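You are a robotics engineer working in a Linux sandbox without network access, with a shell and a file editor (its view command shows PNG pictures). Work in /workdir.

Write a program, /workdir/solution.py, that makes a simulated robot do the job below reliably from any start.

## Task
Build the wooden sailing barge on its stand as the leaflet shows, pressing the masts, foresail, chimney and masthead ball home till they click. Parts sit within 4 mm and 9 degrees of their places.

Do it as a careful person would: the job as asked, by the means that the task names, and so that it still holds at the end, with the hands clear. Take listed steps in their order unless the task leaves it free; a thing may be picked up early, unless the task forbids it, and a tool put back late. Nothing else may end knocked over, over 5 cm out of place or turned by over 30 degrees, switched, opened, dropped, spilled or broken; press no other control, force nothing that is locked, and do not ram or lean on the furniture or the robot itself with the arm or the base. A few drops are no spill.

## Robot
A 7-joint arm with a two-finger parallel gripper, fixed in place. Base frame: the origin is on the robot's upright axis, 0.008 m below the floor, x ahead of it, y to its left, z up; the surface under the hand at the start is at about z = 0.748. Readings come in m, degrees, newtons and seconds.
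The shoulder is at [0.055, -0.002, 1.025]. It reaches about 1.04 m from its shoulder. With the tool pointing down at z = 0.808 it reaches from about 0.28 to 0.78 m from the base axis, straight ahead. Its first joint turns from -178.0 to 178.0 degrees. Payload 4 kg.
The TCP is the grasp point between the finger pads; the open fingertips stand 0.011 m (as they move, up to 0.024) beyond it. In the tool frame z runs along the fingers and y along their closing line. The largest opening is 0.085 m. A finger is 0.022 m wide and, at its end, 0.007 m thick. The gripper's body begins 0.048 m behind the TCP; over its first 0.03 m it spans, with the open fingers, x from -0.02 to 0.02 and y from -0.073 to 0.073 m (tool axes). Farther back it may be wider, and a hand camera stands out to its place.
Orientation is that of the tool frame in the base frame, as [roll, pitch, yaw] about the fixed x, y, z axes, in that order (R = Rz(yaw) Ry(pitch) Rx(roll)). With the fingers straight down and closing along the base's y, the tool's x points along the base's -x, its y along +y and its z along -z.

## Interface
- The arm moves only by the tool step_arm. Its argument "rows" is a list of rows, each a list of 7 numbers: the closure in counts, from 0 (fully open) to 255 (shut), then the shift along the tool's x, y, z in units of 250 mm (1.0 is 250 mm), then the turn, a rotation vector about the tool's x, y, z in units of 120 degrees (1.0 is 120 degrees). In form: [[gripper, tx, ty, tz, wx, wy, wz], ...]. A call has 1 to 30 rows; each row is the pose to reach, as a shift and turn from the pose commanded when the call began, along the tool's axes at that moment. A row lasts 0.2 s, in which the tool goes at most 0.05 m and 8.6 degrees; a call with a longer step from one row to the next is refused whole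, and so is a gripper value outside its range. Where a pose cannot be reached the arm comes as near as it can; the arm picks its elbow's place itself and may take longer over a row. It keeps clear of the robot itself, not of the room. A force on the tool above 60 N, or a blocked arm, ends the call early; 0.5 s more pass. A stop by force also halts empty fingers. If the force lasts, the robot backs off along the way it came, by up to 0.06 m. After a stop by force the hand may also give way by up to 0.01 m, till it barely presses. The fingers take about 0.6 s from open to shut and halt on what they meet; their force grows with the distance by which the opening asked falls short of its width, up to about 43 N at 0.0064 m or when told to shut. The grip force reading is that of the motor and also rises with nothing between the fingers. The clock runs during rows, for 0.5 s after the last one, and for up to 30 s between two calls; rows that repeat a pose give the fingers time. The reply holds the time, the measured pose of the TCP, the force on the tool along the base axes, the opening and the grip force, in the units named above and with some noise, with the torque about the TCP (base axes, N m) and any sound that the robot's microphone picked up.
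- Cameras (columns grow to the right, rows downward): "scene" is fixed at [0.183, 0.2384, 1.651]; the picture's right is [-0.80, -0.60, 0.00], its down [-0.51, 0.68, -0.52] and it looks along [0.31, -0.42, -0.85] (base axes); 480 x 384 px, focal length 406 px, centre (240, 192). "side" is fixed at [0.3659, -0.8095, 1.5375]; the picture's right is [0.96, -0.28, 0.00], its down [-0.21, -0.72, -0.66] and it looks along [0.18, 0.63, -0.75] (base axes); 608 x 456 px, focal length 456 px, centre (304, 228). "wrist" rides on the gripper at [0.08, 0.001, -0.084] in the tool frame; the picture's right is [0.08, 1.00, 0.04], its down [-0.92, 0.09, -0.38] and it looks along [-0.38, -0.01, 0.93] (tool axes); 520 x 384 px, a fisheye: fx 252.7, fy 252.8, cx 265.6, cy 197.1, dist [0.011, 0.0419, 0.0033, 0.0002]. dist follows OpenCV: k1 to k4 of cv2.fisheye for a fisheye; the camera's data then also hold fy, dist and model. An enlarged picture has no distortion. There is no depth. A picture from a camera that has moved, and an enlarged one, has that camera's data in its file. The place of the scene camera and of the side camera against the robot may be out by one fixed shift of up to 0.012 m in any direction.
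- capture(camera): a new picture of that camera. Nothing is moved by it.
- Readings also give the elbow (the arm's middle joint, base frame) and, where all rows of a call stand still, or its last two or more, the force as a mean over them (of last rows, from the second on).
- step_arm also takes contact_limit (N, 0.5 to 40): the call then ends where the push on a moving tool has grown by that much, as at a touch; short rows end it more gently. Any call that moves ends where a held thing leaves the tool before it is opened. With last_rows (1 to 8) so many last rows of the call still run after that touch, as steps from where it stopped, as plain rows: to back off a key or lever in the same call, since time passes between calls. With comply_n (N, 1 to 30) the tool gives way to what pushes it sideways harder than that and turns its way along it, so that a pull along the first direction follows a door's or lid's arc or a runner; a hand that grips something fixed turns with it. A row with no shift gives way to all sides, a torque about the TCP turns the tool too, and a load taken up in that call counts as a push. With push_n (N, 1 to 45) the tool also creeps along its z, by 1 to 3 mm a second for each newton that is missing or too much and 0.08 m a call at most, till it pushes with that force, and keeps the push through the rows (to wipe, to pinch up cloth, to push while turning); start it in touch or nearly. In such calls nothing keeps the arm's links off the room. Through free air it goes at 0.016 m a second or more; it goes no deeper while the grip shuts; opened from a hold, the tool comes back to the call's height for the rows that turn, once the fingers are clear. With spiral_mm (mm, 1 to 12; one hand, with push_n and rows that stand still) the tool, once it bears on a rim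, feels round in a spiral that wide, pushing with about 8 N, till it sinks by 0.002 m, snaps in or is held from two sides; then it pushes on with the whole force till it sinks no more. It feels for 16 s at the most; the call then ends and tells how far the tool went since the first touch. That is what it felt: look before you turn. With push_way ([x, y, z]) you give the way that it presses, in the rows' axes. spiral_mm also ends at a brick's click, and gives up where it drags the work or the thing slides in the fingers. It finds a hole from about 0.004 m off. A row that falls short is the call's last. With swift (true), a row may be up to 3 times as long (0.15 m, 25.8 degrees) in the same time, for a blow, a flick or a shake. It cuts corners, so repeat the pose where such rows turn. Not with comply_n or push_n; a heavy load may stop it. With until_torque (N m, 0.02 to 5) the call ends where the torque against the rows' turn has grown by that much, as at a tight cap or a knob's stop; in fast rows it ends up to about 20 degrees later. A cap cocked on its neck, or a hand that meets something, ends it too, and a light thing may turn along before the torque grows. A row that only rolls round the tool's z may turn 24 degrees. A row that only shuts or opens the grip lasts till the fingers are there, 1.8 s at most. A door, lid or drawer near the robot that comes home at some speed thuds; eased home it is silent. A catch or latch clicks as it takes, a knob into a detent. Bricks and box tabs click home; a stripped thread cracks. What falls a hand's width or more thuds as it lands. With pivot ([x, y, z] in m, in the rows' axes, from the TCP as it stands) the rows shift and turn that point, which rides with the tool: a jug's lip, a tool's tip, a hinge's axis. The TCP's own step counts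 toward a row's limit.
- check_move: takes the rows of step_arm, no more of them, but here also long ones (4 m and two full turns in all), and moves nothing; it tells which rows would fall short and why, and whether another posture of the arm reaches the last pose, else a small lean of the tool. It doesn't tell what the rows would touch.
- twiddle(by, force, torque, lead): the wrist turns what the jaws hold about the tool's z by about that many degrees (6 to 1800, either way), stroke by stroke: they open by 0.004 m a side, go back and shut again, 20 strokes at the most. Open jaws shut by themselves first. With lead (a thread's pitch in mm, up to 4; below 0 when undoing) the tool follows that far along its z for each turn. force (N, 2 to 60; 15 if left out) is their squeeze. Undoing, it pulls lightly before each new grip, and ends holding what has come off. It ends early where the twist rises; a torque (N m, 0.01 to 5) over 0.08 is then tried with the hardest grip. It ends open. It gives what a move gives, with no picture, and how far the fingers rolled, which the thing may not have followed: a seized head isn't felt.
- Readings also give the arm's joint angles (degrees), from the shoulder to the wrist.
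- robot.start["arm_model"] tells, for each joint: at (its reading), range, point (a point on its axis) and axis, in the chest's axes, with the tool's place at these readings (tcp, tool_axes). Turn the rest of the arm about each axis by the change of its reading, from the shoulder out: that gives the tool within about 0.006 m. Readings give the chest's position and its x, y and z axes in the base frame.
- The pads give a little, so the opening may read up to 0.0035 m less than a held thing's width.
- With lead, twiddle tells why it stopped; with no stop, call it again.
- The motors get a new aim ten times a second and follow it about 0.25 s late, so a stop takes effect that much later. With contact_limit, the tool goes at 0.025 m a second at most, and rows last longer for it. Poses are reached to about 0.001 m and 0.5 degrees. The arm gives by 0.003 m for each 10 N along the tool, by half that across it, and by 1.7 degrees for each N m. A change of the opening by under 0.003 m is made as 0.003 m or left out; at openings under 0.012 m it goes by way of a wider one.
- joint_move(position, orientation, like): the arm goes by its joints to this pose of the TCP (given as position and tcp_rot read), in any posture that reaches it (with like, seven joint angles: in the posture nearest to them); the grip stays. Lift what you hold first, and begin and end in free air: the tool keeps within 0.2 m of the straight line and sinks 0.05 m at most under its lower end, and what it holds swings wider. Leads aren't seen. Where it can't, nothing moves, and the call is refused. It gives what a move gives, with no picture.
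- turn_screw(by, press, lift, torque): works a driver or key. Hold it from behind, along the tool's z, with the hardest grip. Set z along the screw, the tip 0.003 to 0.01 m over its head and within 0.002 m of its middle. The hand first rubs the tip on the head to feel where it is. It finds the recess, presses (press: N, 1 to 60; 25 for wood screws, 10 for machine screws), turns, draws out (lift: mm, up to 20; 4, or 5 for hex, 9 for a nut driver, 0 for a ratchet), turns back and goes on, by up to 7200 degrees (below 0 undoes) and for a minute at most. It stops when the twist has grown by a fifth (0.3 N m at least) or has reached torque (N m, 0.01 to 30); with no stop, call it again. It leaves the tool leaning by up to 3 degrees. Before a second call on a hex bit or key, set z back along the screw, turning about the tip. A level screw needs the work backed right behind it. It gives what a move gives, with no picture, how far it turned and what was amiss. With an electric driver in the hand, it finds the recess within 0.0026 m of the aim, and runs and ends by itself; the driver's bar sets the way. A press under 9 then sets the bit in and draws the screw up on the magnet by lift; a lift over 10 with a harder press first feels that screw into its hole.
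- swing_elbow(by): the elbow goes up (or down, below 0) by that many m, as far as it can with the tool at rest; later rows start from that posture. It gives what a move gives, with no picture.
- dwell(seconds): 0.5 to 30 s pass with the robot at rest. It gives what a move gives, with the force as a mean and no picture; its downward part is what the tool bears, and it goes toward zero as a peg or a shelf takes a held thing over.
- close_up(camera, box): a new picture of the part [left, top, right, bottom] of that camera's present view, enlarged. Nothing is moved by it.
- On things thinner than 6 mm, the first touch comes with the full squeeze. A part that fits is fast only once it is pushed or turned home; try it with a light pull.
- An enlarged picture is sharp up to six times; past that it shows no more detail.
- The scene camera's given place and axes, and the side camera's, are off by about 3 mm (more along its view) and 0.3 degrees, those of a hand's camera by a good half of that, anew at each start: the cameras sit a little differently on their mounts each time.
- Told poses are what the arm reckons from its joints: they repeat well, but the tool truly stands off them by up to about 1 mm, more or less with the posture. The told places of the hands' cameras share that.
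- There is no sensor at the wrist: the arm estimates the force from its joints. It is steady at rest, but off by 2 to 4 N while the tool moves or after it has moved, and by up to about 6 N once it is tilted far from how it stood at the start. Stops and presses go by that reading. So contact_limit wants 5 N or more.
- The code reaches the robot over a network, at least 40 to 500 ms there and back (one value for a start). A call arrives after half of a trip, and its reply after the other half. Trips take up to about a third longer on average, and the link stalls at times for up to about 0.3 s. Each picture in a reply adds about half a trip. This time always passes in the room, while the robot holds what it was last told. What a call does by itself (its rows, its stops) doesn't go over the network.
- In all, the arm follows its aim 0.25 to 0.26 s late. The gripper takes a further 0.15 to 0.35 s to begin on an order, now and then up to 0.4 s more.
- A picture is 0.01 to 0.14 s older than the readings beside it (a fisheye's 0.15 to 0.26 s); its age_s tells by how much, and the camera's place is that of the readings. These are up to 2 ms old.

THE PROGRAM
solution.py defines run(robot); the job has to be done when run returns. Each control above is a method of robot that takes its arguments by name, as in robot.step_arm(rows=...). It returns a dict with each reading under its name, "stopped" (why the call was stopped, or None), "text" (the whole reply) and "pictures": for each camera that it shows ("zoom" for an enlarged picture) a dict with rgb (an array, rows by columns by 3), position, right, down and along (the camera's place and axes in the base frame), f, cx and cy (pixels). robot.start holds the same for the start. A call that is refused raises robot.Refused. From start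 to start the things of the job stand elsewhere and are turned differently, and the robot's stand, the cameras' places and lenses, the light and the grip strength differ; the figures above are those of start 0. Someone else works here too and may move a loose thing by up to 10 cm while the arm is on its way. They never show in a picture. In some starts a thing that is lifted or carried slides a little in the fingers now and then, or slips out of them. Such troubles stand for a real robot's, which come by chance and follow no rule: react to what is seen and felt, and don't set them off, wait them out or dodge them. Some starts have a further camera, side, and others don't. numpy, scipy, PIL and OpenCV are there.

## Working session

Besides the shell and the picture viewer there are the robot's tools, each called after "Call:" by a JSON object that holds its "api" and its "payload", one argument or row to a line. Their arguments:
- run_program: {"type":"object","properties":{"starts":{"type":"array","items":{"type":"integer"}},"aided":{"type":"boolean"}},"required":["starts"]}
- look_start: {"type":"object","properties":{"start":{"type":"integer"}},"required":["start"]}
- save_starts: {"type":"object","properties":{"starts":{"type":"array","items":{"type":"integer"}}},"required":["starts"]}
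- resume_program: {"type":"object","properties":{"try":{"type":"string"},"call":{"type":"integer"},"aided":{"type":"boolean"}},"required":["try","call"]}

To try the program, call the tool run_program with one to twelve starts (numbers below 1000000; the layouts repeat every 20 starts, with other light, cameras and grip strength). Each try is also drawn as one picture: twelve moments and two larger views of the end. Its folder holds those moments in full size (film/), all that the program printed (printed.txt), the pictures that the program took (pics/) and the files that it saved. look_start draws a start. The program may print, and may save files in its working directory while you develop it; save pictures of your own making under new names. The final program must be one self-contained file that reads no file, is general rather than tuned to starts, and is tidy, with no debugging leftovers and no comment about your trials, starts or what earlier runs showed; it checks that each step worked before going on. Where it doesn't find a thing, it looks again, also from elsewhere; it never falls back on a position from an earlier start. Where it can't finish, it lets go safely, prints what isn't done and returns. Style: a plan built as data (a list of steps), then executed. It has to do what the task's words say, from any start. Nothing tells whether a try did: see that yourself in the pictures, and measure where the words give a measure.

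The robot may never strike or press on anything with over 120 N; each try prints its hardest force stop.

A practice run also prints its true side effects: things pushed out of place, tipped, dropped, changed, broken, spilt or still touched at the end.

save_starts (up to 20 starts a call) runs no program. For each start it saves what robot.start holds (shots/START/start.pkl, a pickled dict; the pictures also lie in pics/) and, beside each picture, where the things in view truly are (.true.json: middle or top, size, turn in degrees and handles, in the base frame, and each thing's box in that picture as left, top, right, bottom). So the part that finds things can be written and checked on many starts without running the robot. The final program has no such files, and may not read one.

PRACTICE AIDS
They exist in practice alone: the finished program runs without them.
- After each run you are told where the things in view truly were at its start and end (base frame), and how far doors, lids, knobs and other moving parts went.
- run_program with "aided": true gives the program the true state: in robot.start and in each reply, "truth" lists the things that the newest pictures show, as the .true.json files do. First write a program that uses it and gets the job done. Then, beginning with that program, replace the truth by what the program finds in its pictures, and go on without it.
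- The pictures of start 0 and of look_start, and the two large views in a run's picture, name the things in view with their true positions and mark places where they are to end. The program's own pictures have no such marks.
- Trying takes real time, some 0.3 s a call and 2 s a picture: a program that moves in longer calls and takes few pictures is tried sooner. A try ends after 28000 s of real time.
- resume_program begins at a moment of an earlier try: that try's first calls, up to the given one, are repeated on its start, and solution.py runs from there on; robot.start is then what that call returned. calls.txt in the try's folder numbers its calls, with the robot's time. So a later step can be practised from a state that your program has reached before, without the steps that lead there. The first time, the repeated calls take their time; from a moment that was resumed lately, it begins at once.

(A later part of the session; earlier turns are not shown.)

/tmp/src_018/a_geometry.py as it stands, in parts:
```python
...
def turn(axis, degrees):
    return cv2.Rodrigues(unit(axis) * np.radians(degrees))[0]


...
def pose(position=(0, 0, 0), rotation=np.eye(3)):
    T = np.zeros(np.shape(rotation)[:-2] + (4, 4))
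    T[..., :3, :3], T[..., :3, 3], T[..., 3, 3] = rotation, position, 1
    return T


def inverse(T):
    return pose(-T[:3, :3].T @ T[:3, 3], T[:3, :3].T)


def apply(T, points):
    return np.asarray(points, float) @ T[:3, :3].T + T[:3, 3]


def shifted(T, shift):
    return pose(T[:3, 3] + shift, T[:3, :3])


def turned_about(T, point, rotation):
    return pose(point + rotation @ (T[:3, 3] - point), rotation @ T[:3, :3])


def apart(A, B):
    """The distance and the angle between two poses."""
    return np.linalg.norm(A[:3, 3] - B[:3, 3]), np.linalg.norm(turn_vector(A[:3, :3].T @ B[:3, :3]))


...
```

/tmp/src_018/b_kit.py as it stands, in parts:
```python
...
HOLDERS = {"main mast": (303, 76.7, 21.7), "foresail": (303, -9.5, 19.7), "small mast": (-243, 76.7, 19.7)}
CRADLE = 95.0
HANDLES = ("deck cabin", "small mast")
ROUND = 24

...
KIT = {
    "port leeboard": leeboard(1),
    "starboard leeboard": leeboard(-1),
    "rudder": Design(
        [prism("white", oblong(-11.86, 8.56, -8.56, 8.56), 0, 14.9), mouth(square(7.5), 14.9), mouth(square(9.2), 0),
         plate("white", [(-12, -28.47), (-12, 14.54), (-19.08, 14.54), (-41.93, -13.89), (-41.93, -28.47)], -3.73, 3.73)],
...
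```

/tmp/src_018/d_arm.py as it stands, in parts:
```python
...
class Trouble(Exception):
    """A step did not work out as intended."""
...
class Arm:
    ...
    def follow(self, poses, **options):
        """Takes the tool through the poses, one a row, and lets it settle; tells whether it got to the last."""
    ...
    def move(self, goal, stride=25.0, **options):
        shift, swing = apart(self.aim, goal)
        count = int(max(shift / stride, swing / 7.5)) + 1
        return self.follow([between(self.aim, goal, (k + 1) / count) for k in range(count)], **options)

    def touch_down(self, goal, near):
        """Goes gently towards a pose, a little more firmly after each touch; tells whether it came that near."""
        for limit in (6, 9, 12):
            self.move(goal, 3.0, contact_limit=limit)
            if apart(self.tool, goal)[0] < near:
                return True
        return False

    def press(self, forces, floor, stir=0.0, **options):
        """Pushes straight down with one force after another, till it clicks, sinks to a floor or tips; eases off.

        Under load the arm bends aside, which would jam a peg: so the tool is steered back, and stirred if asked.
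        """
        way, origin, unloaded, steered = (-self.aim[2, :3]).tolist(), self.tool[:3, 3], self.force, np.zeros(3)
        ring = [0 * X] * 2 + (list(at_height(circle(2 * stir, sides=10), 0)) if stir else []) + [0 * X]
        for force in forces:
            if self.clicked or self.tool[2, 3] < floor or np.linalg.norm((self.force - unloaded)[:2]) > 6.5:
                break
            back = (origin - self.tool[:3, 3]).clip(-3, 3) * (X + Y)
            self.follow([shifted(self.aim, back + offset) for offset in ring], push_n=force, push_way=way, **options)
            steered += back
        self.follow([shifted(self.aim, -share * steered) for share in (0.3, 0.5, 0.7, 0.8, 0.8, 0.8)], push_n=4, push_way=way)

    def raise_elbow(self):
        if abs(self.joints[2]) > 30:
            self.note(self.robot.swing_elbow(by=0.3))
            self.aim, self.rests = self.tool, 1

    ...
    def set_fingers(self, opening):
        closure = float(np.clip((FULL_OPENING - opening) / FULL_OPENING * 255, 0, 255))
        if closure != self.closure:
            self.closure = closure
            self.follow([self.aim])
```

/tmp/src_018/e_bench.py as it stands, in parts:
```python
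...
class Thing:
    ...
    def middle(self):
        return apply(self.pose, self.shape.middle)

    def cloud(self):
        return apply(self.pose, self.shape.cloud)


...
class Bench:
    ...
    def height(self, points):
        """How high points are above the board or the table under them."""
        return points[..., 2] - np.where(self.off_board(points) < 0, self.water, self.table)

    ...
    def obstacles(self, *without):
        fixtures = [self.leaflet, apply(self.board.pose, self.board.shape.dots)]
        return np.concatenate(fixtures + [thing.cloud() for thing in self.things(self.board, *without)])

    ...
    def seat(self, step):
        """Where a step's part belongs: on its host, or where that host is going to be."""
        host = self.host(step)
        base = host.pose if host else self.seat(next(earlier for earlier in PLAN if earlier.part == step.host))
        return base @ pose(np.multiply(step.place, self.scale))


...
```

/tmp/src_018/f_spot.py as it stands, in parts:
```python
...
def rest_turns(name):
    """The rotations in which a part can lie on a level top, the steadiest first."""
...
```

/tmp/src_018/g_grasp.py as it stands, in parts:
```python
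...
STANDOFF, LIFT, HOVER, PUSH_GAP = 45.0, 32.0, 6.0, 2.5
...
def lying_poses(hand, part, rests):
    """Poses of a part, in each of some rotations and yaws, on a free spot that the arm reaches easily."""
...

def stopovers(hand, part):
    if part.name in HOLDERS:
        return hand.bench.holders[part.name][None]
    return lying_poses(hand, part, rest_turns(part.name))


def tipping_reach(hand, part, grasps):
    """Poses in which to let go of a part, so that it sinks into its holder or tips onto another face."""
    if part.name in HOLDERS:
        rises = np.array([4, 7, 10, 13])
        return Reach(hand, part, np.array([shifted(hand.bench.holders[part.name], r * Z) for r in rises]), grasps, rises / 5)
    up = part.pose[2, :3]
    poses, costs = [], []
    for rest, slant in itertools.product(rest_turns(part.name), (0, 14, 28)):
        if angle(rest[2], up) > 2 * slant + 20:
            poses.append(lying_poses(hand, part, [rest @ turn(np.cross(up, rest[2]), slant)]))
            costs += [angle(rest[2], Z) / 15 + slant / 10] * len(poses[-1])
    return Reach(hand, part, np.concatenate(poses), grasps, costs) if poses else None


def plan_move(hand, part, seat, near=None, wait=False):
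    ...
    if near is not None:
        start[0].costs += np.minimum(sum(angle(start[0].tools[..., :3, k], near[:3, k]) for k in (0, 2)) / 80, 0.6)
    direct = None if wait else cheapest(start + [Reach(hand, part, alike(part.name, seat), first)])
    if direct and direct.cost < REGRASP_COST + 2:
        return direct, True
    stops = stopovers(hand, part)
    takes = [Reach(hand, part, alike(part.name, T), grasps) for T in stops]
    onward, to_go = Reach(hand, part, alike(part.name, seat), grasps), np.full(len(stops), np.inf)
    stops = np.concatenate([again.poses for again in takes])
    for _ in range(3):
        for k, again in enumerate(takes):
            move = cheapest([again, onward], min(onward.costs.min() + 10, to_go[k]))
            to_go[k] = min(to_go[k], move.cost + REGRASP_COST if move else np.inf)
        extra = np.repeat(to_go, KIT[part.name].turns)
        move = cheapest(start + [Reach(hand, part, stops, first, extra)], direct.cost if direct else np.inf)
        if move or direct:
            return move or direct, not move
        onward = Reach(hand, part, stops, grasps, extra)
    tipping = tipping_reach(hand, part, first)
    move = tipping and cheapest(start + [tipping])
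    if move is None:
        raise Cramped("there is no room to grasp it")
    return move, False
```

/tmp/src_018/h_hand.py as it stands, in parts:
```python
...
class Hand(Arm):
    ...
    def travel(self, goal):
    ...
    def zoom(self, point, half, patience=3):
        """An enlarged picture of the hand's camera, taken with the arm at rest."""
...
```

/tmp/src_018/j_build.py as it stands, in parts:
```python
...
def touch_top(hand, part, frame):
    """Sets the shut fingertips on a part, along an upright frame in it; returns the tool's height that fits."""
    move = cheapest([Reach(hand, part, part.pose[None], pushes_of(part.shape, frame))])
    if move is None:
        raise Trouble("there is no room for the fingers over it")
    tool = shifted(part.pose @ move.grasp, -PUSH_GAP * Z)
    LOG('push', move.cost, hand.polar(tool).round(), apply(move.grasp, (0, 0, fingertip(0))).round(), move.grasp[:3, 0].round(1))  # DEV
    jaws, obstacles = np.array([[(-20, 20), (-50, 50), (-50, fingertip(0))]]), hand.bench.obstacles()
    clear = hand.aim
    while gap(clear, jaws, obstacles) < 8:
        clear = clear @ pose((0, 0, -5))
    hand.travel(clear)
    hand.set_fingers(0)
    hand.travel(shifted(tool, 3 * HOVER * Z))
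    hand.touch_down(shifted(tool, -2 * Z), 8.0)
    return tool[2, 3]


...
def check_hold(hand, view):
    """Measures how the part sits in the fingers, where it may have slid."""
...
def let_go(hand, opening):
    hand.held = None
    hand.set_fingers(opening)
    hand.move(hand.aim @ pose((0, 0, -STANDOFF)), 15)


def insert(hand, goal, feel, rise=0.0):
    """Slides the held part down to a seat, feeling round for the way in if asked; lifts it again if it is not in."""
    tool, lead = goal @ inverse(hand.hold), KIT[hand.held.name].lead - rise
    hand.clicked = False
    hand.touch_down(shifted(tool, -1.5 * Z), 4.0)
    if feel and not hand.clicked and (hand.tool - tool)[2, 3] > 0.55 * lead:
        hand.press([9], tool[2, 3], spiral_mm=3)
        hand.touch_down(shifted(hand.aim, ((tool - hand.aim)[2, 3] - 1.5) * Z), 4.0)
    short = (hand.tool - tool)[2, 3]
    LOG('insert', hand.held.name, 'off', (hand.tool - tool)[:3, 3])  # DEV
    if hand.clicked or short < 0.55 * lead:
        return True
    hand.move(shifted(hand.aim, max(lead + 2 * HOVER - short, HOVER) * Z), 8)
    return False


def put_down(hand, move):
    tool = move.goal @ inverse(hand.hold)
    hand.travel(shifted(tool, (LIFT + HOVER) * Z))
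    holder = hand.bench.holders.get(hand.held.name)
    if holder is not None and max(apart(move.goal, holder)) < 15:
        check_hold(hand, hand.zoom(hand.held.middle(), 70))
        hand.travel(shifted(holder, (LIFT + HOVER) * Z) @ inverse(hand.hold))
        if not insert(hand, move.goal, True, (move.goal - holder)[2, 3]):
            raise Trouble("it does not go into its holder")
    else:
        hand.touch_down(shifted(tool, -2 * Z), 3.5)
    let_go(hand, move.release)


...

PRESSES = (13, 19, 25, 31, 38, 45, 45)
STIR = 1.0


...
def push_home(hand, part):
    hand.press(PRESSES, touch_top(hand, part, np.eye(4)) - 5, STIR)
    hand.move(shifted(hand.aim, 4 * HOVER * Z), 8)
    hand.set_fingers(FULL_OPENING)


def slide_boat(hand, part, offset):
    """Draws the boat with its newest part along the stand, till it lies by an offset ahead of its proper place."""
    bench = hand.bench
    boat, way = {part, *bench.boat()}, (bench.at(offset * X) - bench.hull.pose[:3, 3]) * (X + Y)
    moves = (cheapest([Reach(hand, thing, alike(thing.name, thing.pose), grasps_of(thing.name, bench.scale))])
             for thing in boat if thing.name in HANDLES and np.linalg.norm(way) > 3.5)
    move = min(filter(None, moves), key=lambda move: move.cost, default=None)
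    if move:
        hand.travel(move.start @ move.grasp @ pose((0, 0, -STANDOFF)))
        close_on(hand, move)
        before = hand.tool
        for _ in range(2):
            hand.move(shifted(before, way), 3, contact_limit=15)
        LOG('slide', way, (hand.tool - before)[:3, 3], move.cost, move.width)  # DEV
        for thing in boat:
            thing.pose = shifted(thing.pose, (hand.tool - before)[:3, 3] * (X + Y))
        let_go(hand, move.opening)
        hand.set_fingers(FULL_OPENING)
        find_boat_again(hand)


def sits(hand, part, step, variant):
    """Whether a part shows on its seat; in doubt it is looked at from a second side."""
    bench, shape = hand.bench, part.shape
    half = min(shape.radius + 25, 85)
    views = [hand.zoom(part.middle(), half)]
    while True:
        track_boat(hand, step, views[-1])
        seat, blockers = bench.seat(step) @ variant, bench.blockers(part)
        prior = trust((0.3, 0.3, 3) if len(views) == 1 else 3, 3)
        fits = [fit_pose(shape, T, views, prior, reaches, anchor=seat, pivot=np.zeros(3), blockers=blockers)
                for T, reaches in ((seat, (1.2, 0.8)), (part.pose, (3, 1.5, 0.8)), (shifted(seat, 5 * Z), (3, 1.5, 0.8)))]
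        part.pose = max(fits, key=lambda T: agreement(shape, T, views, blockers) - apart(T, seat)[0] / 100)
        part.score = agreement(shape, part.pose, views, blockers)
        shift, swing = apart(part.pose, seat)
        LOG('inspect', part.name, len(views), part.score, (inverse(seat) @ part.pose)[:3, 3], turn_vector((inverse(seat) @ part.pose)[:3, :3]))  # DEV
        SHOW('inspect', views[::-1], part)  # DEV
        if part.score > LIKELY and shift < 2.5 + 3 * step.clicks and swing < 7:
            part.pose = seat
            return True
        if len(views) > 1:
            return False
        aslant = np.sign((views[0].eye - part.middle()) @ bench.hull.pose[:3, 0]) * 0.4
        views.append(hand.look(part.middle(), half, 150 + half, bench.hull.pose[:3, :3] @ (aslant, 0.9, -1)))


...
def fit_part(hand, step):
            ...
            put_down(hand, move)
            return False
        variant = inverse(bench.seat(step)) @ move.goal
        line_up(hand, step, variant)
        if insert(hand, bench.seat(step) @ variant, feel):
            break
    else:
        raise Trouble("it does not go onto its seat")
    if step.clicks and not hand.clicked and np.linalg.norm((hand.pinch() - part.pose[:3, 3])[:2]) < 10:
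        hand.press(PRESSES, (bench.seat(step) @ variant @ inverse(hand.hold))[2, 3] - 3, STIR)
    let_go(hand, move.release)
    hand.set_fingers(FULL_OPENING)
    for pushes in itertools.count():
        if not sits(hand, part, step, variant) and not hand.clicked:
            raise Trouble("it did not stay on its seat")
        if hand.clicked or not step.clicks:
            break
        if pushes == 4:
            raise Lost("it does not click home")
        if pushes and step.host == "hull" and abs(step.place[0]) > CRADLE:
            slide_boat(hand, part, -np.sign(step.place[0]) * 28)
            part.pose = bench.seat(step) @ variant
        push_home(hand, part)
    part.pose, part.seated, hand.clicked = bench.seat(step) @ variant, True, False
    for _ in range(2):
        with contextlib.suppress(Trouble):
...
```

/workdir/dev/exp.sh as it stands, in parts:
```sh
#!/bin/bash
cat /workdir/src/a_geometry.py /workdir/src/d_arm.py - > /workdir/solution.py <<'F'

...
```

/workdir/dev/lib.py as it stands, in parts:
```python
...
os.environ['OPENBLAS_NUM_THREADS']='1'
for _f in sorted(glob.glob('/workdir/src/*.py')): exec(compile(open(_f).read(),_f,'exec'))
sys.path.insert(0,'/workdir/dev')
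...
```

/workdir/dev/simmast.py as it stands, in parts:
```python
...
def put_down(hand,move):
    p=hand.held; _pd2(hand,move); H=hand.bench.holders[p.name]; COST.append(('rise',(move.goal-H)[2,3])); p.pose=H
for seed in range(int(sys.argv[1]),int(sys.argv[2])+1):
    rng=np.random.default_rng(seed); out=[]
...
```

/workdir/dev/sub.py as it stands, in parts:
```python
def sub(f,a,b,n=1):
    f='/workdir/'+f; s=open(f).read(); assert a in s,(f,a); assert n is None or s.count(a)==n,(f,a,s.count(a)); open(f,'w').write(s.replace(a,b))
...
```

```bash
cd /workdir && cat src/f_spot.py | sed -n 1,200p
```

```text
# ---------------------------------------------------------------- telling the parts in pictures

# Ranges of hue, saturation and brightness.
COLOURS = {
    "red": ((-25, 19), (0.5, 1), (0.1, 1)),
    "orange": ((-12, 30), (0.45, 1), (0.1, 1)),
    "rust": ((-20, 25), (0.35, 1), (0.1, 1)),
    "wood": ((11, 50), (0.3, 1), (0.12, 1)),
    "ochre": ((19, 58), (0.4, 1), (0.12, 1)),
    "green": ((75, 168), (0.17, 1), (0.08, 1)),
    "blue": ((205, 255), (0.35, 1), (0.08, 1)),
    "white": ((-60, 300), (0, 0.28), (0.35, 1)),
    "black": ((-60, 300), (0, 0.4), (0, 0.38)),
}
SURE, LIKELY = 0.65, 0.42

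Blob = namedtuple("Blob", "mask middle radius")


def likeness(rgb, colour):
    """How well pixels pass for one of the kit's colours, from 0 to 1."""
    if colour == "striped":
        return np.maximum(likeness(rgb, "orange"), likeness(rgb, "white"))
    hsv = cv2.cvtColor(np.float32(rgb).reshape(1, -1, 3) / 255, cv2.COLOR_RGB2HSV).reshape(np.shape(rgb))
    hsv[..., 0] = (hsv[..., 0] + 60) % 360 - 60
    low, high = np.transpose(COLOURS[colour])
    return np.clip(1 + np.minimum(hsv - low, high - hsv) / (10, 0.12, 0.1), 0, 1).prod(-1)


def colour_support(shape, T, views, blockers=()):
    """The share of a shape's visible skin that has the right colour in the pictures."""
    found = [np.zeros(1)]
    for view in views:
        eye = apply(inverse(T), view.eye)
        index = np.flatnonzero((unit(eye - shape.skin) * shape.normals).sum(1) > 0.4)
        index = index[::len(index) // 150 + 1]
        index = index[~shape.hides(shape.skin[index], eye) & in_sight(apply(T, shape.skin[index]), view, blockers)]
        rgb = view.pick(view.smooth, view.project(apply(T, shape.skin[index])))
        found += [likeness(rgb[shape.colours[index] == colour], colour) for colour in set(shape.colours[index])]
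    return float(np.concatenate(found).mean())


def agreement(shape, T, views, blockers=()):
    return edge_support(shape, T, views, blockers) * min(1.0, 0.3 + colour_support(shape, T, views, blockers))


def alike(name, T):
    """All the poses in which a part looks the same as in this one; for a round part, the first has its y level."""
    if KIT[name].turns == ROUND and abs(T[2, 2]) < 0.9:
        T = T @ pose(rotation=turn(Z, np.degrees(np.arctan2(T[2, 1], T[2, 0]))))
    return np.array([T @ pose(rotation=turn(Z, 360 * k / KIT[name].turns)) for k in range(KIT[name].turns)])


@functools.lru_cache(maxsize=None)
def rest_turns(name):
    """The rotations in which a part can lie on a level top, the steadiest first."""
    shape = Shape(KIT[name].pieces)
    if not shape.walls:
        return [np.eye(3)]
    grid = shape.middle + np.stack(np.meshgrid(*[np.linspace(-0.5, 0.5, 30)] * 3), -1).reshape(-1, 3) * np.ptp(shape.corners, 0)
    corners = shape.corners - grid[shape.contains(grid)].mean(0)
    stands, rests = [], []
    for face in np.unique(ConvexHull(corners).equations.round(4), axis=0):
        rotation = turn_onto(-face[:3], Z)
        lying = corners @ rotation.T
        foot = cv2.convexHull(np.float32(lying[lying[:, 2] < lying[:, 2].min() + 0.2, :2]))
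        stands.append((cv2.pointPolygonTest(foot, (0, 0), True), rotation))
    for margin, rotation in sorted(stands, key=lambda stand: -stand[0]):
        ups = alike(name, pose(rotation=rotation))[:, 2, :3]
        if margin > -0.4 and all(angle(ups, rest[2]).min() > 20 for rest in rests):
            rests.append(rotation)
    return rests[:3] if KIT[name].turns == ROUND else rests


def yaw_span(name, rest):
    """Over how many degrees a lying part has to be turned before it looks the same again."""
    return 360 / KIT[name].turns if abs(rest[2, 2]) > 0.99 else 360


def find_blobs(bench, view, known, within=None):
    """Masks round the clear edges that belong neither to the board nor to a known thing."""
    zoom = view.zoom_at(view.on_level(view.size / 2, bench.water))
    ground = view.on_level(np.indices(view.size).T, bench.water)
    hue = cv2.cvtColor(view.smooth, cv2.COLOR_RGB2HSV)[..., 0]
    afloat = bench.off_board(ground) < -RIM
    sample = hue[afloat & is_water(view.smooth)]
    water = afloat & (abs(hue - (np.median(sample) if len(sample) else 0)) < 17)
    disc = cv2.getStructuringElement(cv2.MORPH_ELLIPSE, (2 * int(1.5 * zoom) + 1,) * 2)
    explained = cv2.erode(np.uint8(water), disc) | view.covered | np.uint8(bench.local(ground)[..., 1] > 135)
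    for inset, z in ((0, TABLE), (0, WATER), (RIM, WATER)):
        rim = oblong(*np.add(BOARD, (inset, -inset, inset, -inset)))
        rim = np.linspace(rim, np.roll(rim, -1, 0), 30, axis=1).reshape(-1, 2)
        cv2.polylines(explained, [np.int32(view.project(bench.at(at_height(rim, z))))], True, 1, int(4.5 * zoom))
    for thing in known:
        view.paint(explained, [apply(thing.pose, solid) for solid in thing.shape.solids[thing is bench.board:]], 2.5 * zoom)
    edges = (cv2.Canny(np.uint8(view.smooth), 25, 55, L2gradient=True) > 0) & (explained == 0)
    if within is not None:
        edges &= within
    count, labels = cv2.connectedComponents(cv2.dilate(np.uint8(edges), disc, iterations=2))
    pixels, owners = np.argwhere(edges)[:, ::-1], labels[edges]
    blobs = []
    for label in np.flatnonzero(np.bincount(owners, minlength=count) > 25 * zoom):
        outline = cv2.convexHull(np.int32(pixels[owners == label]))
        middle, radius = cv2.minEnclosingCircle(outline)
        if min(cv2.minAreaRect(outline)[1]) > 5.5 * zoom:
            mask = cv2.dilate(cv2.fillConvexPoly(np.zeros_like(explained), outline, 1), disc) > 0
            blobs.append(Blob(mask, view.on_level(middle, bench.water + 8), radius / zoom))
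    return blobs


def guesses(bench, chart, blob, name):
    """Rough poses in which a part may lie with its middle in a blob, the likeliest first."""
    view, shape = chart.view, bench.shapes[name]
    zoom = view.zoom_at(blob.middle)
    stride = max(2, int(1.7 * zoom))
    mask = blob.mask[::stride, ::stride]
    tones, counts = np.unique(shape.colours, return_counts=True)
    tinted = mask * likeness(view.smooth[::stride, ::stride], tones[counts.argmax()].replace("striped", "orange"))
    if blob.radius < 0.5 * shape.radius or tinted.sum() * (stride / zoom) ** 2 < 4 * shape.radius:
        return []
    width = int(min(shape.radius, 20) * 1.4 * zoom / stride)
    count, groups = cv2.connectedComponents(np.uint8(mask & (cv2.blur(tinted, (width, width)) > 0.1)))
    found = []
    for group, rest in itertools.product(range(1, count), rest_turns(name)):
        pixels = np.argwhere(groups == group)[:, ::-1] * stride
        spot = view.on_level(pixels.mean(0), bench.water)
        places = view.on_level(pixels, spot[2] - bench.height(spot) - ((shape.corners - shape.middle) @ rest[2]).min())
        middle = places.mean(0)
        turns = [turn(Z, yaw) @ rest for yaw in np.arange(0, yaw_span(name, rest), np.clip(330 / shape.radius, 5, 15))]
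        trials = [best_shift([chart], shape, pose(middle - R @ shape.middle, R), places - middle) for R in turns]
        trials.sort(key=lambda trial: -trial[0])
        found += trials[:1] + [trial for trial in trials if apart(trial[1], trials[0][1])[1] > 40][:1]
    found = [(score * min(1.0, 0.4 + colour_support(shape, T, [view])), T) for score, T in found]
    return [T for score, T in sorted(found, key=lambda trial: -trial[0]) if score > 0.35][:5]


def showing(views, shape, T):
    """The pictures that show most of a shape."""
    return [view for view in views if view.shows(view.project(apply(T, shape.cloud))).mean() > 0.65]


def fit_lying(bench, name, T, views, blockers):
    """Fits a loose part so that it rests on the board or the table, level unless leaning fits better."""
    shape = bench.shapes[name]
    views = showing(views, shape, T)[:3]
    if not views:
        return Thing(name, shape, T)

    def settled(T, tilt):
        for reaches in ((3.0, 2.0), (1.5, 0.8)):
            sight = apply(T, shape.middle) - views[0].eye
            T = shifted(T, -sight / sight[2] * bench.height(apply(T, shape.cloud)).min())
            T = fit_pose(shape, T, views, trust((10, 10, 0.1 + tilt / 15), (tilt, tilt, 15)), reaches, blockers=blockers)
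        afloat = abs(bench.height(apply(T, shape.cloud)).min())
        return Thing(name, shape, T, agreement(shape, T, views, blockers) - 0.02 * afloat)

    ups = np.concatenate([alike(name, pose(rotation=rest))[:, 2, :3] for rest in rest_turns(name)]) @ T[:3, :3].T
    level = settled(turned_about(T, apply(T, shape.middle), turn_onto(ups[ups[:, 2].argmax()], Z)), 0.2)
    leaning = settled(fit_pose(shape, T, views, trust(8, 12), (4.0, 3.0), blockers=blockers), 10)
    on_edge = abs(bench.off_board(leaning.cloud())).min() < 2
    leaning.score -= 0.02 if on_edge else 0.06
    return max(level, leaning, key=lambda part: part.score)


def overlap(a, b):
    """The larger share of either thing that lies in the other's place, seen from above."""
    if np.linalg.norm(a.middle() - b.middle()) > a.shape.radius + b.shape.radius:
        return 0.0
    clouds = [a.cloud()[:, :2], b.cloud()[:, :2]]
    return max((cKDTree(one).query(other)[0] < 2).mean() for one, other in (clouds, clouds[::-1]))


def explain(bench, chart, blob, names, known, views, depth=3):
    """Every likely reading of a blob as a part, and of what is left of it beside the best reading."""
    blockers = [(thing.shape, thing.pose) for thing in known]
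    parts = [fit_lying(bench, name, T, views, blockers) for name in names for T in guesses(bench, chart, blob, name)]
    parts = sorted((part for part in parts if part.score > LIKELY), key=lambda part: -part.score)
    if parts and depth and blob.radius > 15:
        known = known + parts[:1]
        for rest in find_blobs(bench, chart.view, known, blob.mask):
            parts += explain(bench, chart, rest, names, known, views, depth - 1)
    return parts


def choose_readings(parts, names):
    """The best readings that do not contradict each other, each name at most as often as it is listed."""
    found, wanted = [], list(names)
    for part in sorted(parts, key=lambda part: -part.score):
        if part.name in wanted and all(overlap(part, other) < 0.5 for other in found):
            wanted.remove(part.name)
            found.append(part)
    return found
```

```bash
cd /workdir && cat dev/sub.py && cat > /tmp/e1.py <<'E'
exec(open('/workdir/dev/sub.py').read())
import re
def rd(f): return open('/workdir/src/'+f).read()
def wr(f,s): open('/workdir/src/'+f,'w').write(s)
def rep(f,a,b):
    s=rd(f); assert s.count(a)==1,(f,a,s.count(a)); wr(f,s.replace(a,b))
def cut(f,a,b,new):
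    s=rd(f); i=s.index(a); j=s.index(b,i); wr(f,s[:i]+new+s[j:])
E
cp /tmp/e1.py dev/ed.py; cat > /tmp/e2.py <<'E'
exec(open('/workdir/dev/ed.py').read())
rep('b_kit.py','CRADLE = 95.0\nHANDLES = ("deck cabin", "small mast")\n','')
cut('j_build.py','def slide_boat','def sits','')
cut('d_arm.py','    def press(','    def raise_elbow','''    def press(self, forces, floor, foot=None, **options):
        """Pushes straight down with one force after another, till it clicks, sinks to a floor or tips; eases off.

        Under load the arm bends aside, which jams a peg: so the tool is steered back, and rocked about the peg's foot.
        """
        way, origin, unloaded, steered = (-self.aim[2, :3]).tolist(), self.tool[:3, 3], self.force, np.zeros(3)
        sways = [np.eye(4)] * 2
        if foot is not None:
            roll = min(2.0, 180 / (self.tool - foot)[2, 3])
            sways += [foot @ turned_about(inverse(foot), 8 * Z, turn(X, roll * np.sin(phase)) @ turn(Z, 4 * np.sin(2 * phase)))
                      for phase in np.linspace(0, 2 * np.pi, 21)]
        for count, force in enumerate(forces):
            if self.clicked or self.tool[2, 3] < floor or np.linalg.norm(steered) > 11:
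                break
            back = (origin - self.tool[:3, 3]).clip(-3, 3) * (X + Y)
            self.follow(np.array(sways if count else sways[:2]) @ shifted(self.aim, back), push_n=force, push_way=way, **options)
            origin, steered = origin if count else self.tool[:3, 3], steered + back
        self.follow([shifted(self.aim, -share * steered) for share in (0.3, 0.5, 0.6, 0.6, 0.6, 0.6)], push_n=4, push_way=way)
        aside = (self.force - unloaded) * (X + Y)
        if np.linalg.norm(aside) > 4:
            self.follow([shifted(self.aim, 0.5 * aside)], push_n=4, push_way=way)

''')
cut('g_grasp.py','def stopovers','    up = part.pose[2, :3]','''def stopovers(hand, part):
    """Where a part can wait for a new grasp. A mast goes into its holder, or lies down again if it has lain."""
    bench = hand.bench
    if part.name not in HOLDERS:
        return lying_poses(hand, part, rest_turns(part.name))
    others, sail = cKDTree(bench.obstacles(part)), part.shape.cloud[part.shape.cloud[:, 0] < -15]
    stops = [bench.holders[part.name] @ pose(rise * Z, turn(Z, yaw)) for rise in (0, 6, 11) for yaw in (0, 90, 180, 270)]
    stops = [T for T in stops if others.query(apply(T, sail))[0].min() > 6]
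    return np.array(stops if part.pose[2, 2] > 0.7 else [*stops, *lying_poses(hand, part, rest_turns(part.name)[:2])])


def tipping_reach(hand, part, grasps):
    """Poses in which to let go of a part, so that it tips onto another face."""
''')
rep('g_grasp.py','''        extra = np.repeat(to_go, KIT[part.name].turns)
''','''        extra = np.repeat(to_go, KIT[part.name].turns) + drops / 6
''')
rep('g_grasp.py','''    stops = np.concatenate([again.poses for again in takes])
''','''    stops = np.concatenate([again.poses for again in takes])
    drops = hand.bench.height(apply(stops, part.shape.corners)).min(-1)
''')
rep('g_grasp.py','tipping = tipping_reach(hand, part, first)','tipping = part.name not in HOLDERS and tipping_reach(hand, part, first)')
rep('g_grasp.py','''    if move is None:
        raise Cramped''','''    if not move:
        raise Cramped''')
cut('j_build.py','    holder = hand.bench.holders.get(hand.held.name)','    else:\n        hand.touch_down(shifted(tool, -2','''    if hand.held.name in HOLDERS and move.goal[2, 2] > 0.99:
        check_hold(hand, hand.zoom(hand.held.middle(), 70))
        hand.travel(shifted(move.goal, (LIFT + HOVER) * Z) @ inverse(hand.hold))
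        if not insert(hand, move.goal, True, move.goal[2, 3] - hand.bench.water):
            raise Trouble("it does not go into its holder")
''')
rep('j_build.py','PRESSES = (13, 19, 25, 31, 38, 45, 45)\nSTIR = 1.0\n','PRESSES = (13, 19, 25, 31, 38, 45, 45, 45)\n')
rep('j_build.py','touch_top(hand, part, np.eye(4)) - 5, STIR)','touch_top(hand, part, np.eye(4)) - 5, part.pose)')
cut('j_build.py','    if step.clicks and not hand.clicked and np','    let_go(hand, move.release)\n    hand.set_fingers(FULL','''    if step.clicks and not hand.clicked:
        hand.press(PRESSES, (bench.seat(step) @ variant @ inverse(hand.hold))[2, 3] - 7, bench.seat(step))
''')
cut('j_build.py','        if pushes == 4:','    return True\n\n\ndef carry_out','''        if pushes == 2:
            raise Trouble("it does not click home")
        push_home(hand, part)
    part.pose, part.seated, hand.clicked = bench.seat(step) @ variant, True, False
''')
E
python3 /tmp/e2.py; grep -n "def apply" -A8 src/a_geometry.py; grep -n "def turned_about" -A4 src/a_geometry.py; cat dev/lib.py | head -20
python3 - <<'E'
s=open('/workdir/dev/simmast.py').read()
s=s.replace("H=hand.bench.holders[p.name]; COST.append(('rise',(move.goal-H)[2,3])); p.pose=H","H=hand.bench.holders[p.name]\n    if move.goal[2,2]>.99: COST.append(('y%.0f'%apart(move.goal,H)[1],(move.goal-H)[2,3])); p.pose=pose(H[:3,3],move.goal[:3,:3])")
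open('/workdir/dev/simmast.py','w').write(s)
E
./build.sh dev; (timeout 280 python3 dev/simmast.py 0 3 > /tmp/m1.txt 2>&1 &  timeout 280 python3 dev/simmast.py 8 11 > /tmp/m2.txt 2>&1; wait); cat /tmp/m1.txt /tmp/m2.txt
```

```text
def sub(f,a,b,n=1):
    f='/workdir/'+f; s=open(f).read(); assert a in s,(f,a); assert n is None or s.count(a)==n,(f,a,s.count(a)); open(f,'w').write(s.replace(a,b))
def between(f,a,b,new):
    f='/workdir/'+f; s=open(f).read(); i=s.index(a); j=s.index(b,i+1) if b else len(s); open(f,'w').write(s[:i]+new+s[j:])
55:def apply(T, points):
56-    return np.asarray(points, float) @ T[:3, :3].T + T[:3, 3]
57-
58-
59-def shifted(T, shift):
60-    return pose(T[:3, 3] + shift, T[:3, :3])
61-
62-
63-def turned_about(T, point, rotation):
63:def turned_about(T, point, rotation):
64-    return pose(point + rotation @ (T[:3, 3] - point), rotation @ T[:3, :3])
65-
66-
67-def apart(A, B):
import glob,pickle,json,sys,os,time
os.environ['OPENBLAS_NUM_THREADS']='1'
for _f in sorted(glob.glob('/workdir/src/*.py')): exec(compile(open(_f).read(),_f,'exec'))
sys.path.insert(0,'/workdir/dev')
from mont import mont
np.set_printoptions(precision=2,suppress=True,linewidth=200)
def draw(shape,T,v,im=None,col=(255,0,255),most=900,r=10):
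    im=v.rgb.copy() if im is None else im
    i=shape.visible_dots(apply(inverse(T),v.eye),most)
    for u in v.project(apply(T,shape.dots[i])): cv2.circle(im,tuple(int(x) for x in np.rint(np.clip(u,-1e4,1e4)*16)),r,col,-1,cv2.LINE_AA,4)
    return im
def loadall(name):
    out=[]
    try:
        f=open(name,'rb')
        while True: out.append(pickle.load(f))
    except Exception: return out
WATCH={}
def loadrec(folder):
    WATCH.clear(); WATCH.update({w[0]:w[1:] for w in loadall(folder+'/watch.pkl')}); return loadall(folder+'/rec.pkl')
2000 solution.py
Traceback (most recent call last):
  File "/workdir/dev/simmast.py", line 23, in <module>
    if fit_part(h,step): break
       ~~~~~~~~^^^^^^^^
  File "/workdir/src/j_build.py", line 355, in fit_part
    take(hand, part, bench.seat(step))
    ~~~~^^^^^^^^^^^^^^^^^^^^^^^^^^^^^^
  File "/workdir/src/j_build.py", line 150, in take
    move = approach(hand, part, seat, wait)
  File "<string>", line 46, in approach
  File "/workdir/src/j_build.py", line 89, in approach
    move, _ = plan_move(hand, part, seat, wait=wait)
              ~~~~~~~~~^^^^^^^^^^^^^^^^^^^^^^^^^^^^^
  File "/workdir/src/g_grasp.py", line 182, in plan_move
    drops = hand.bench.height(apply(stops, part.shape.corners)).min(-1)
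                              ~~~~~^^^^^^^^^^^^^^^^^^^^^^^^^^^
  File "/workdir/src/a_geometry.py", line 56, in apply
    return np.asarray(points, float) @ T[:3, :3].T + T[:3, 3]
           ~~~~~~~~~~~~~~~~~~~~~~~~~~~~~~~~~~~~~~~~^~~~~~~~~~
ValueError: operands could not be broadcast together with shapes (4,16,3) (3,4) 
Traceback (most recent call last):
  File "/workdir/dev/simmast.py", line 23, in <module>
    if fit_part(h,step): break
       ~~~~~~~~^^^^^^^^
  File "/workdir/src/j_build.py", line 355, in fit_part
    take(hand, part, bench.seat(step))
    ~~~~^^^^^^^^^^^^^^^^^^^^^^^^^^^^^^
  File "/workdir/src/j_build.py", line 150, in take
    move = approach(hand, part, seat, wait)
  File "<string>", line 46, in approach
  File "/workdir/src/j_build.py", line 89, in approach
    move, _ = plan_move(hand, part, seat, wait=wait)
              ~~~~~~~~~^^^^^^^^^^^^^^^^^^^^^^^^^^^^^
  File "/workdir/src/g_grasp.py", line 182, in plan_move
    drops = hand.bench.height(apply(stops, part.shape.corners)).min(-1)
                              ~~~~~^^^^^^^^^^^^^^^^^^^^^^^^^^^
  File "/workdir/src/a_geometry.py", line 56, in apply
    return np.asarray(points, float) @ T[:3, :3].T + T[:3, 3]
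           ~~~~~~~~~~~~~~~~~~~~~~~~~~~~~~~~~~~~~~~~^~~~~~~~~~
ValueError: operands could not be broadcast together with shapes (4,16,3) (3,4) 
```

```bash
cd /workdir && cat > /tmp/e2.py <<'E'
exec(open('/workdir/dev/ed.py').read())
rep('g_grasp.py','drops = hand.bench.height(apply(stops, part.shape.corners)).min(-1)','drops = np.array([hand.bench.height(apply(T, part.shape.corners)).min() for T in stops])')
E
python3 /tmp/e2.py; ./build.sh dev; (timeout 150 python3 dev/simmast.py 0 3 > /tmp/m1.txt 2>&1 &  timeout 150 python3 dev/simmast.py 8 11 > /tmp/m2.txt 2>&1; wait); cat /tmp/m1.txt /tmp/m2.txt | cut -c1-200
```

```text
2000 solution.py
0 foresail [291. -80.] loop 19s [('DRAG', 99.0), ('DRAG', 99.0), ('DRAG', 99.0), ('DRAG', 99.0), ('DRAG', 99.0), ('DRAG', 99.0), ('DRAG', 99.0), ('DRAG', 99.0)]
0 main mast [219. -74.] ok 5s [('main', 9.8), ('main', 4.6)]
0 small mast [-337.  -36.] ok 3s [('DRAG', 99.0), ('smal', 11.7), ('y90', 11.0), ('smal', 0.1)]
1 foresail [220.   6.] loop 22s [('DRAG', 99.0), ('DRAG', 99.0), ('DRAG', 99.0), ('DRAG', 99.0), ('DRAG', 99.0), ('DRAG', 99.0), ('DRAG', 99.0), ('DRAG', 99.0)]
1 main mast [ 190. -118.] ok 2s [('main', 9.6), ('y0', 0.0), ('main', 1.4)]
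1 small mast [-288.   72.] loop 11s [('DRAG', 99.0), ('DRAG', 99.0), ('DRAG', 99.0), ('DRAG', 99.0), ('DRAG', 99.0), ('DRAG', 99.0), ('DRAG', 99.0), ('DRAG', 99.0)]
2 foresail [216. -77.] loop 25s [('DRAG', 99.0), ('DRAG', 99.0), ('DRAG', 99.0), ('DRAG', 99.0), ('DRAG', 99.0), ('DRAG', 99.0), ('DRAG', 99.0), ('DRAG', 99.0)]
2 main mast [245. -70.] ok 3s [('main', 6.4), ('y90', 0.0), ('main', 0.3)]
2 small mast [-314.  -31.] ok 1s [('smal', 8.2), ('y90', 0.0), ('smal', 0.1)]
3 foresail [244. -21.] loop 22s [('DRAG', 99.0), ('DRAG', 99.0), ('DRAG', 99.0), ('DRAG', 99.0), ('DRAG', 99.0), ('DRAG', 99.0), ('DRAG', 99.0), ('DRAG', 99.0)]
3 main mast [178.  71.] loop 18s [('DRAG', 99.0), ('DRAG', 99.0), ('DRAG', 99.0), ('DRAG', 99.0), ('DRAG', 99.0), ('DRAG', 99.0), ('DRAG', 99.0), ('DRAG', 99.0)]
3 small mast [-323.  -96.] loop 11s [('DRAG', 99.0), ('DRAG', 99.0), ('DRAG', 99.0), ('DRAG', 99.0), ('DRAG', 99.0), ('DRAG', 99.0), ('DRAG', 99.0), ('DRAG', 99.0)]
8 foresail [212. -95.] ok 16s [('DRAG', 99.0), ('DRAG', 99.0), ('DRAG', 99.0), ('DRAG', 99.0), ('fore', 24.5), ('y90', 11.0), ('fore', 2.9)]
8 main mast [348. -93.] ok 2s [('main', 7.8), ('y0', 0.0), ('main', 1.7)]
8 small mast [-186. -105.] loop 11s [('DRAG', 99.0), ('DRAG', 99.0), ('DRAG', 99.0), ('DRAG', 99.0), ('DRAG', 99.0), ('DRAG', 99.0), ('DRAG', 99.0), ('DRAG', 99.0)]
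9 foresail [ 332. -114.] loop 21s [('DRAG', 99.0), ('DRAG', 99.0), ('DRAG', 99.0), ('DRAG', 99.0), ('DRAG', 99.0), ('DRAG', 99.0), ('DRAG', 99.0), ('DRAG', 99.0)]
9 main mast [201. -76.] loop 17s [('DRAG', 99.0), ('DRAG', 99.0), ('DRAG', 99.0), ('DRAG', 99.0), ('DRAG', 99.0), ('DRAG', 99.0), ('DRAG', 99.0), ('DRAG', 99.0)]
9 small mast [-158.   88.] loop 11s [('DRAG', 99.0), ('DRAG', 99.0), ('DRAG', 99.0), ('DRAG', 99.0), ('DRAG', 99.0), ('DRAG', 99.0), ('DRAG', 99.0), ('DRAG', 99.0)]
10 foresail [340. -72.] loop 17s [('DRAG', 99.0), ('DRAG', 99.0), ('DRAG', 99.0), ('DRAG', 99.0), ('DRAG', 99.0), ('DRAG', 99.0), ('DRAG', 99.0), ('DRAG', 99.0)]
10 main mast [201. -55.] there is no clear way for the arm 2s [('main', 7.6)]
10 small mast [-321.   18.] loop 11s [('DRAG', 99.0), ('DRAG', 99.0), ('DRAG', 99.0), ('DRAG', 99.0), ('DRAG', 99.0), ('DRAG', 99.0), ('DRAG', 99.0), ('DRAG', 99.0)]
11 foresail [260. -66.] loop 18s [('DRAG', 99.0), ('DRAG', 99.0), ('DRAG', 99.0), ('DRAG', 99.0), ('DRAG', 99.0), ('DRAG', 99.0), ('DRAG', 99.0), ('DRAG', 99.0)]
11 main mast [321. -90.] loop 15s [('DRAG', 99.0), ('DRAG', 99.0), ('DRAG', 99.0), ('DRAG', 99.0), ('DRAG', 99.0), ('DRAG', 99.0), ('DRAG', 99.0), ('DRAG', 99.0)]
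```

```bash
cd /workdir && cat dev/show.py | head -30; python3 dev/show.py 018_start50 487 513 4 400
```

```text
# show.py run from to [cols] [size]  : overlays of SHOW records with call numbers in range
exec(open('/workdir/dev/lib.py').read())
d='/workdir/runs/'+sys.argv[1]; T,k,m=pickle.load(open(d+'/cal.pkl','rb')); b=Bench(T,k); rec=loadrec(d)
S=[]; f=open(d+'/show.pkl','rb')
while True:
    try: S.append(pickle.load(f))
    except Exception: break
a,e=int(sys.argv[2]),int(sys.argv[3]); V=recviews(rec,m,range(a,e+1)); ims=[]
for n,v in V.items():
    im=v.rgb.copy(); t=str(n)
    for tag,no,vs,name,P,score,parts in S:
        if vs[0]==n or (tag=='hold' and n in vs): draw(b.shapes[name],P,v,im,most=300,r=14); t+=' %s %.2f'%(tag[:5],score)
    cv2.putText(im,t,(4,26),0,.9,(0,0,0),5); cv2.putText(im,t,(4,26),0,.9,(255,255,255),2); ims.append(im)
mont(ims,cols=int(sys.argv[4]) if len(sys.argv)>4 else 4,size=int(sys.argv[5]) if len(sys.argv)>5 else 330)
```

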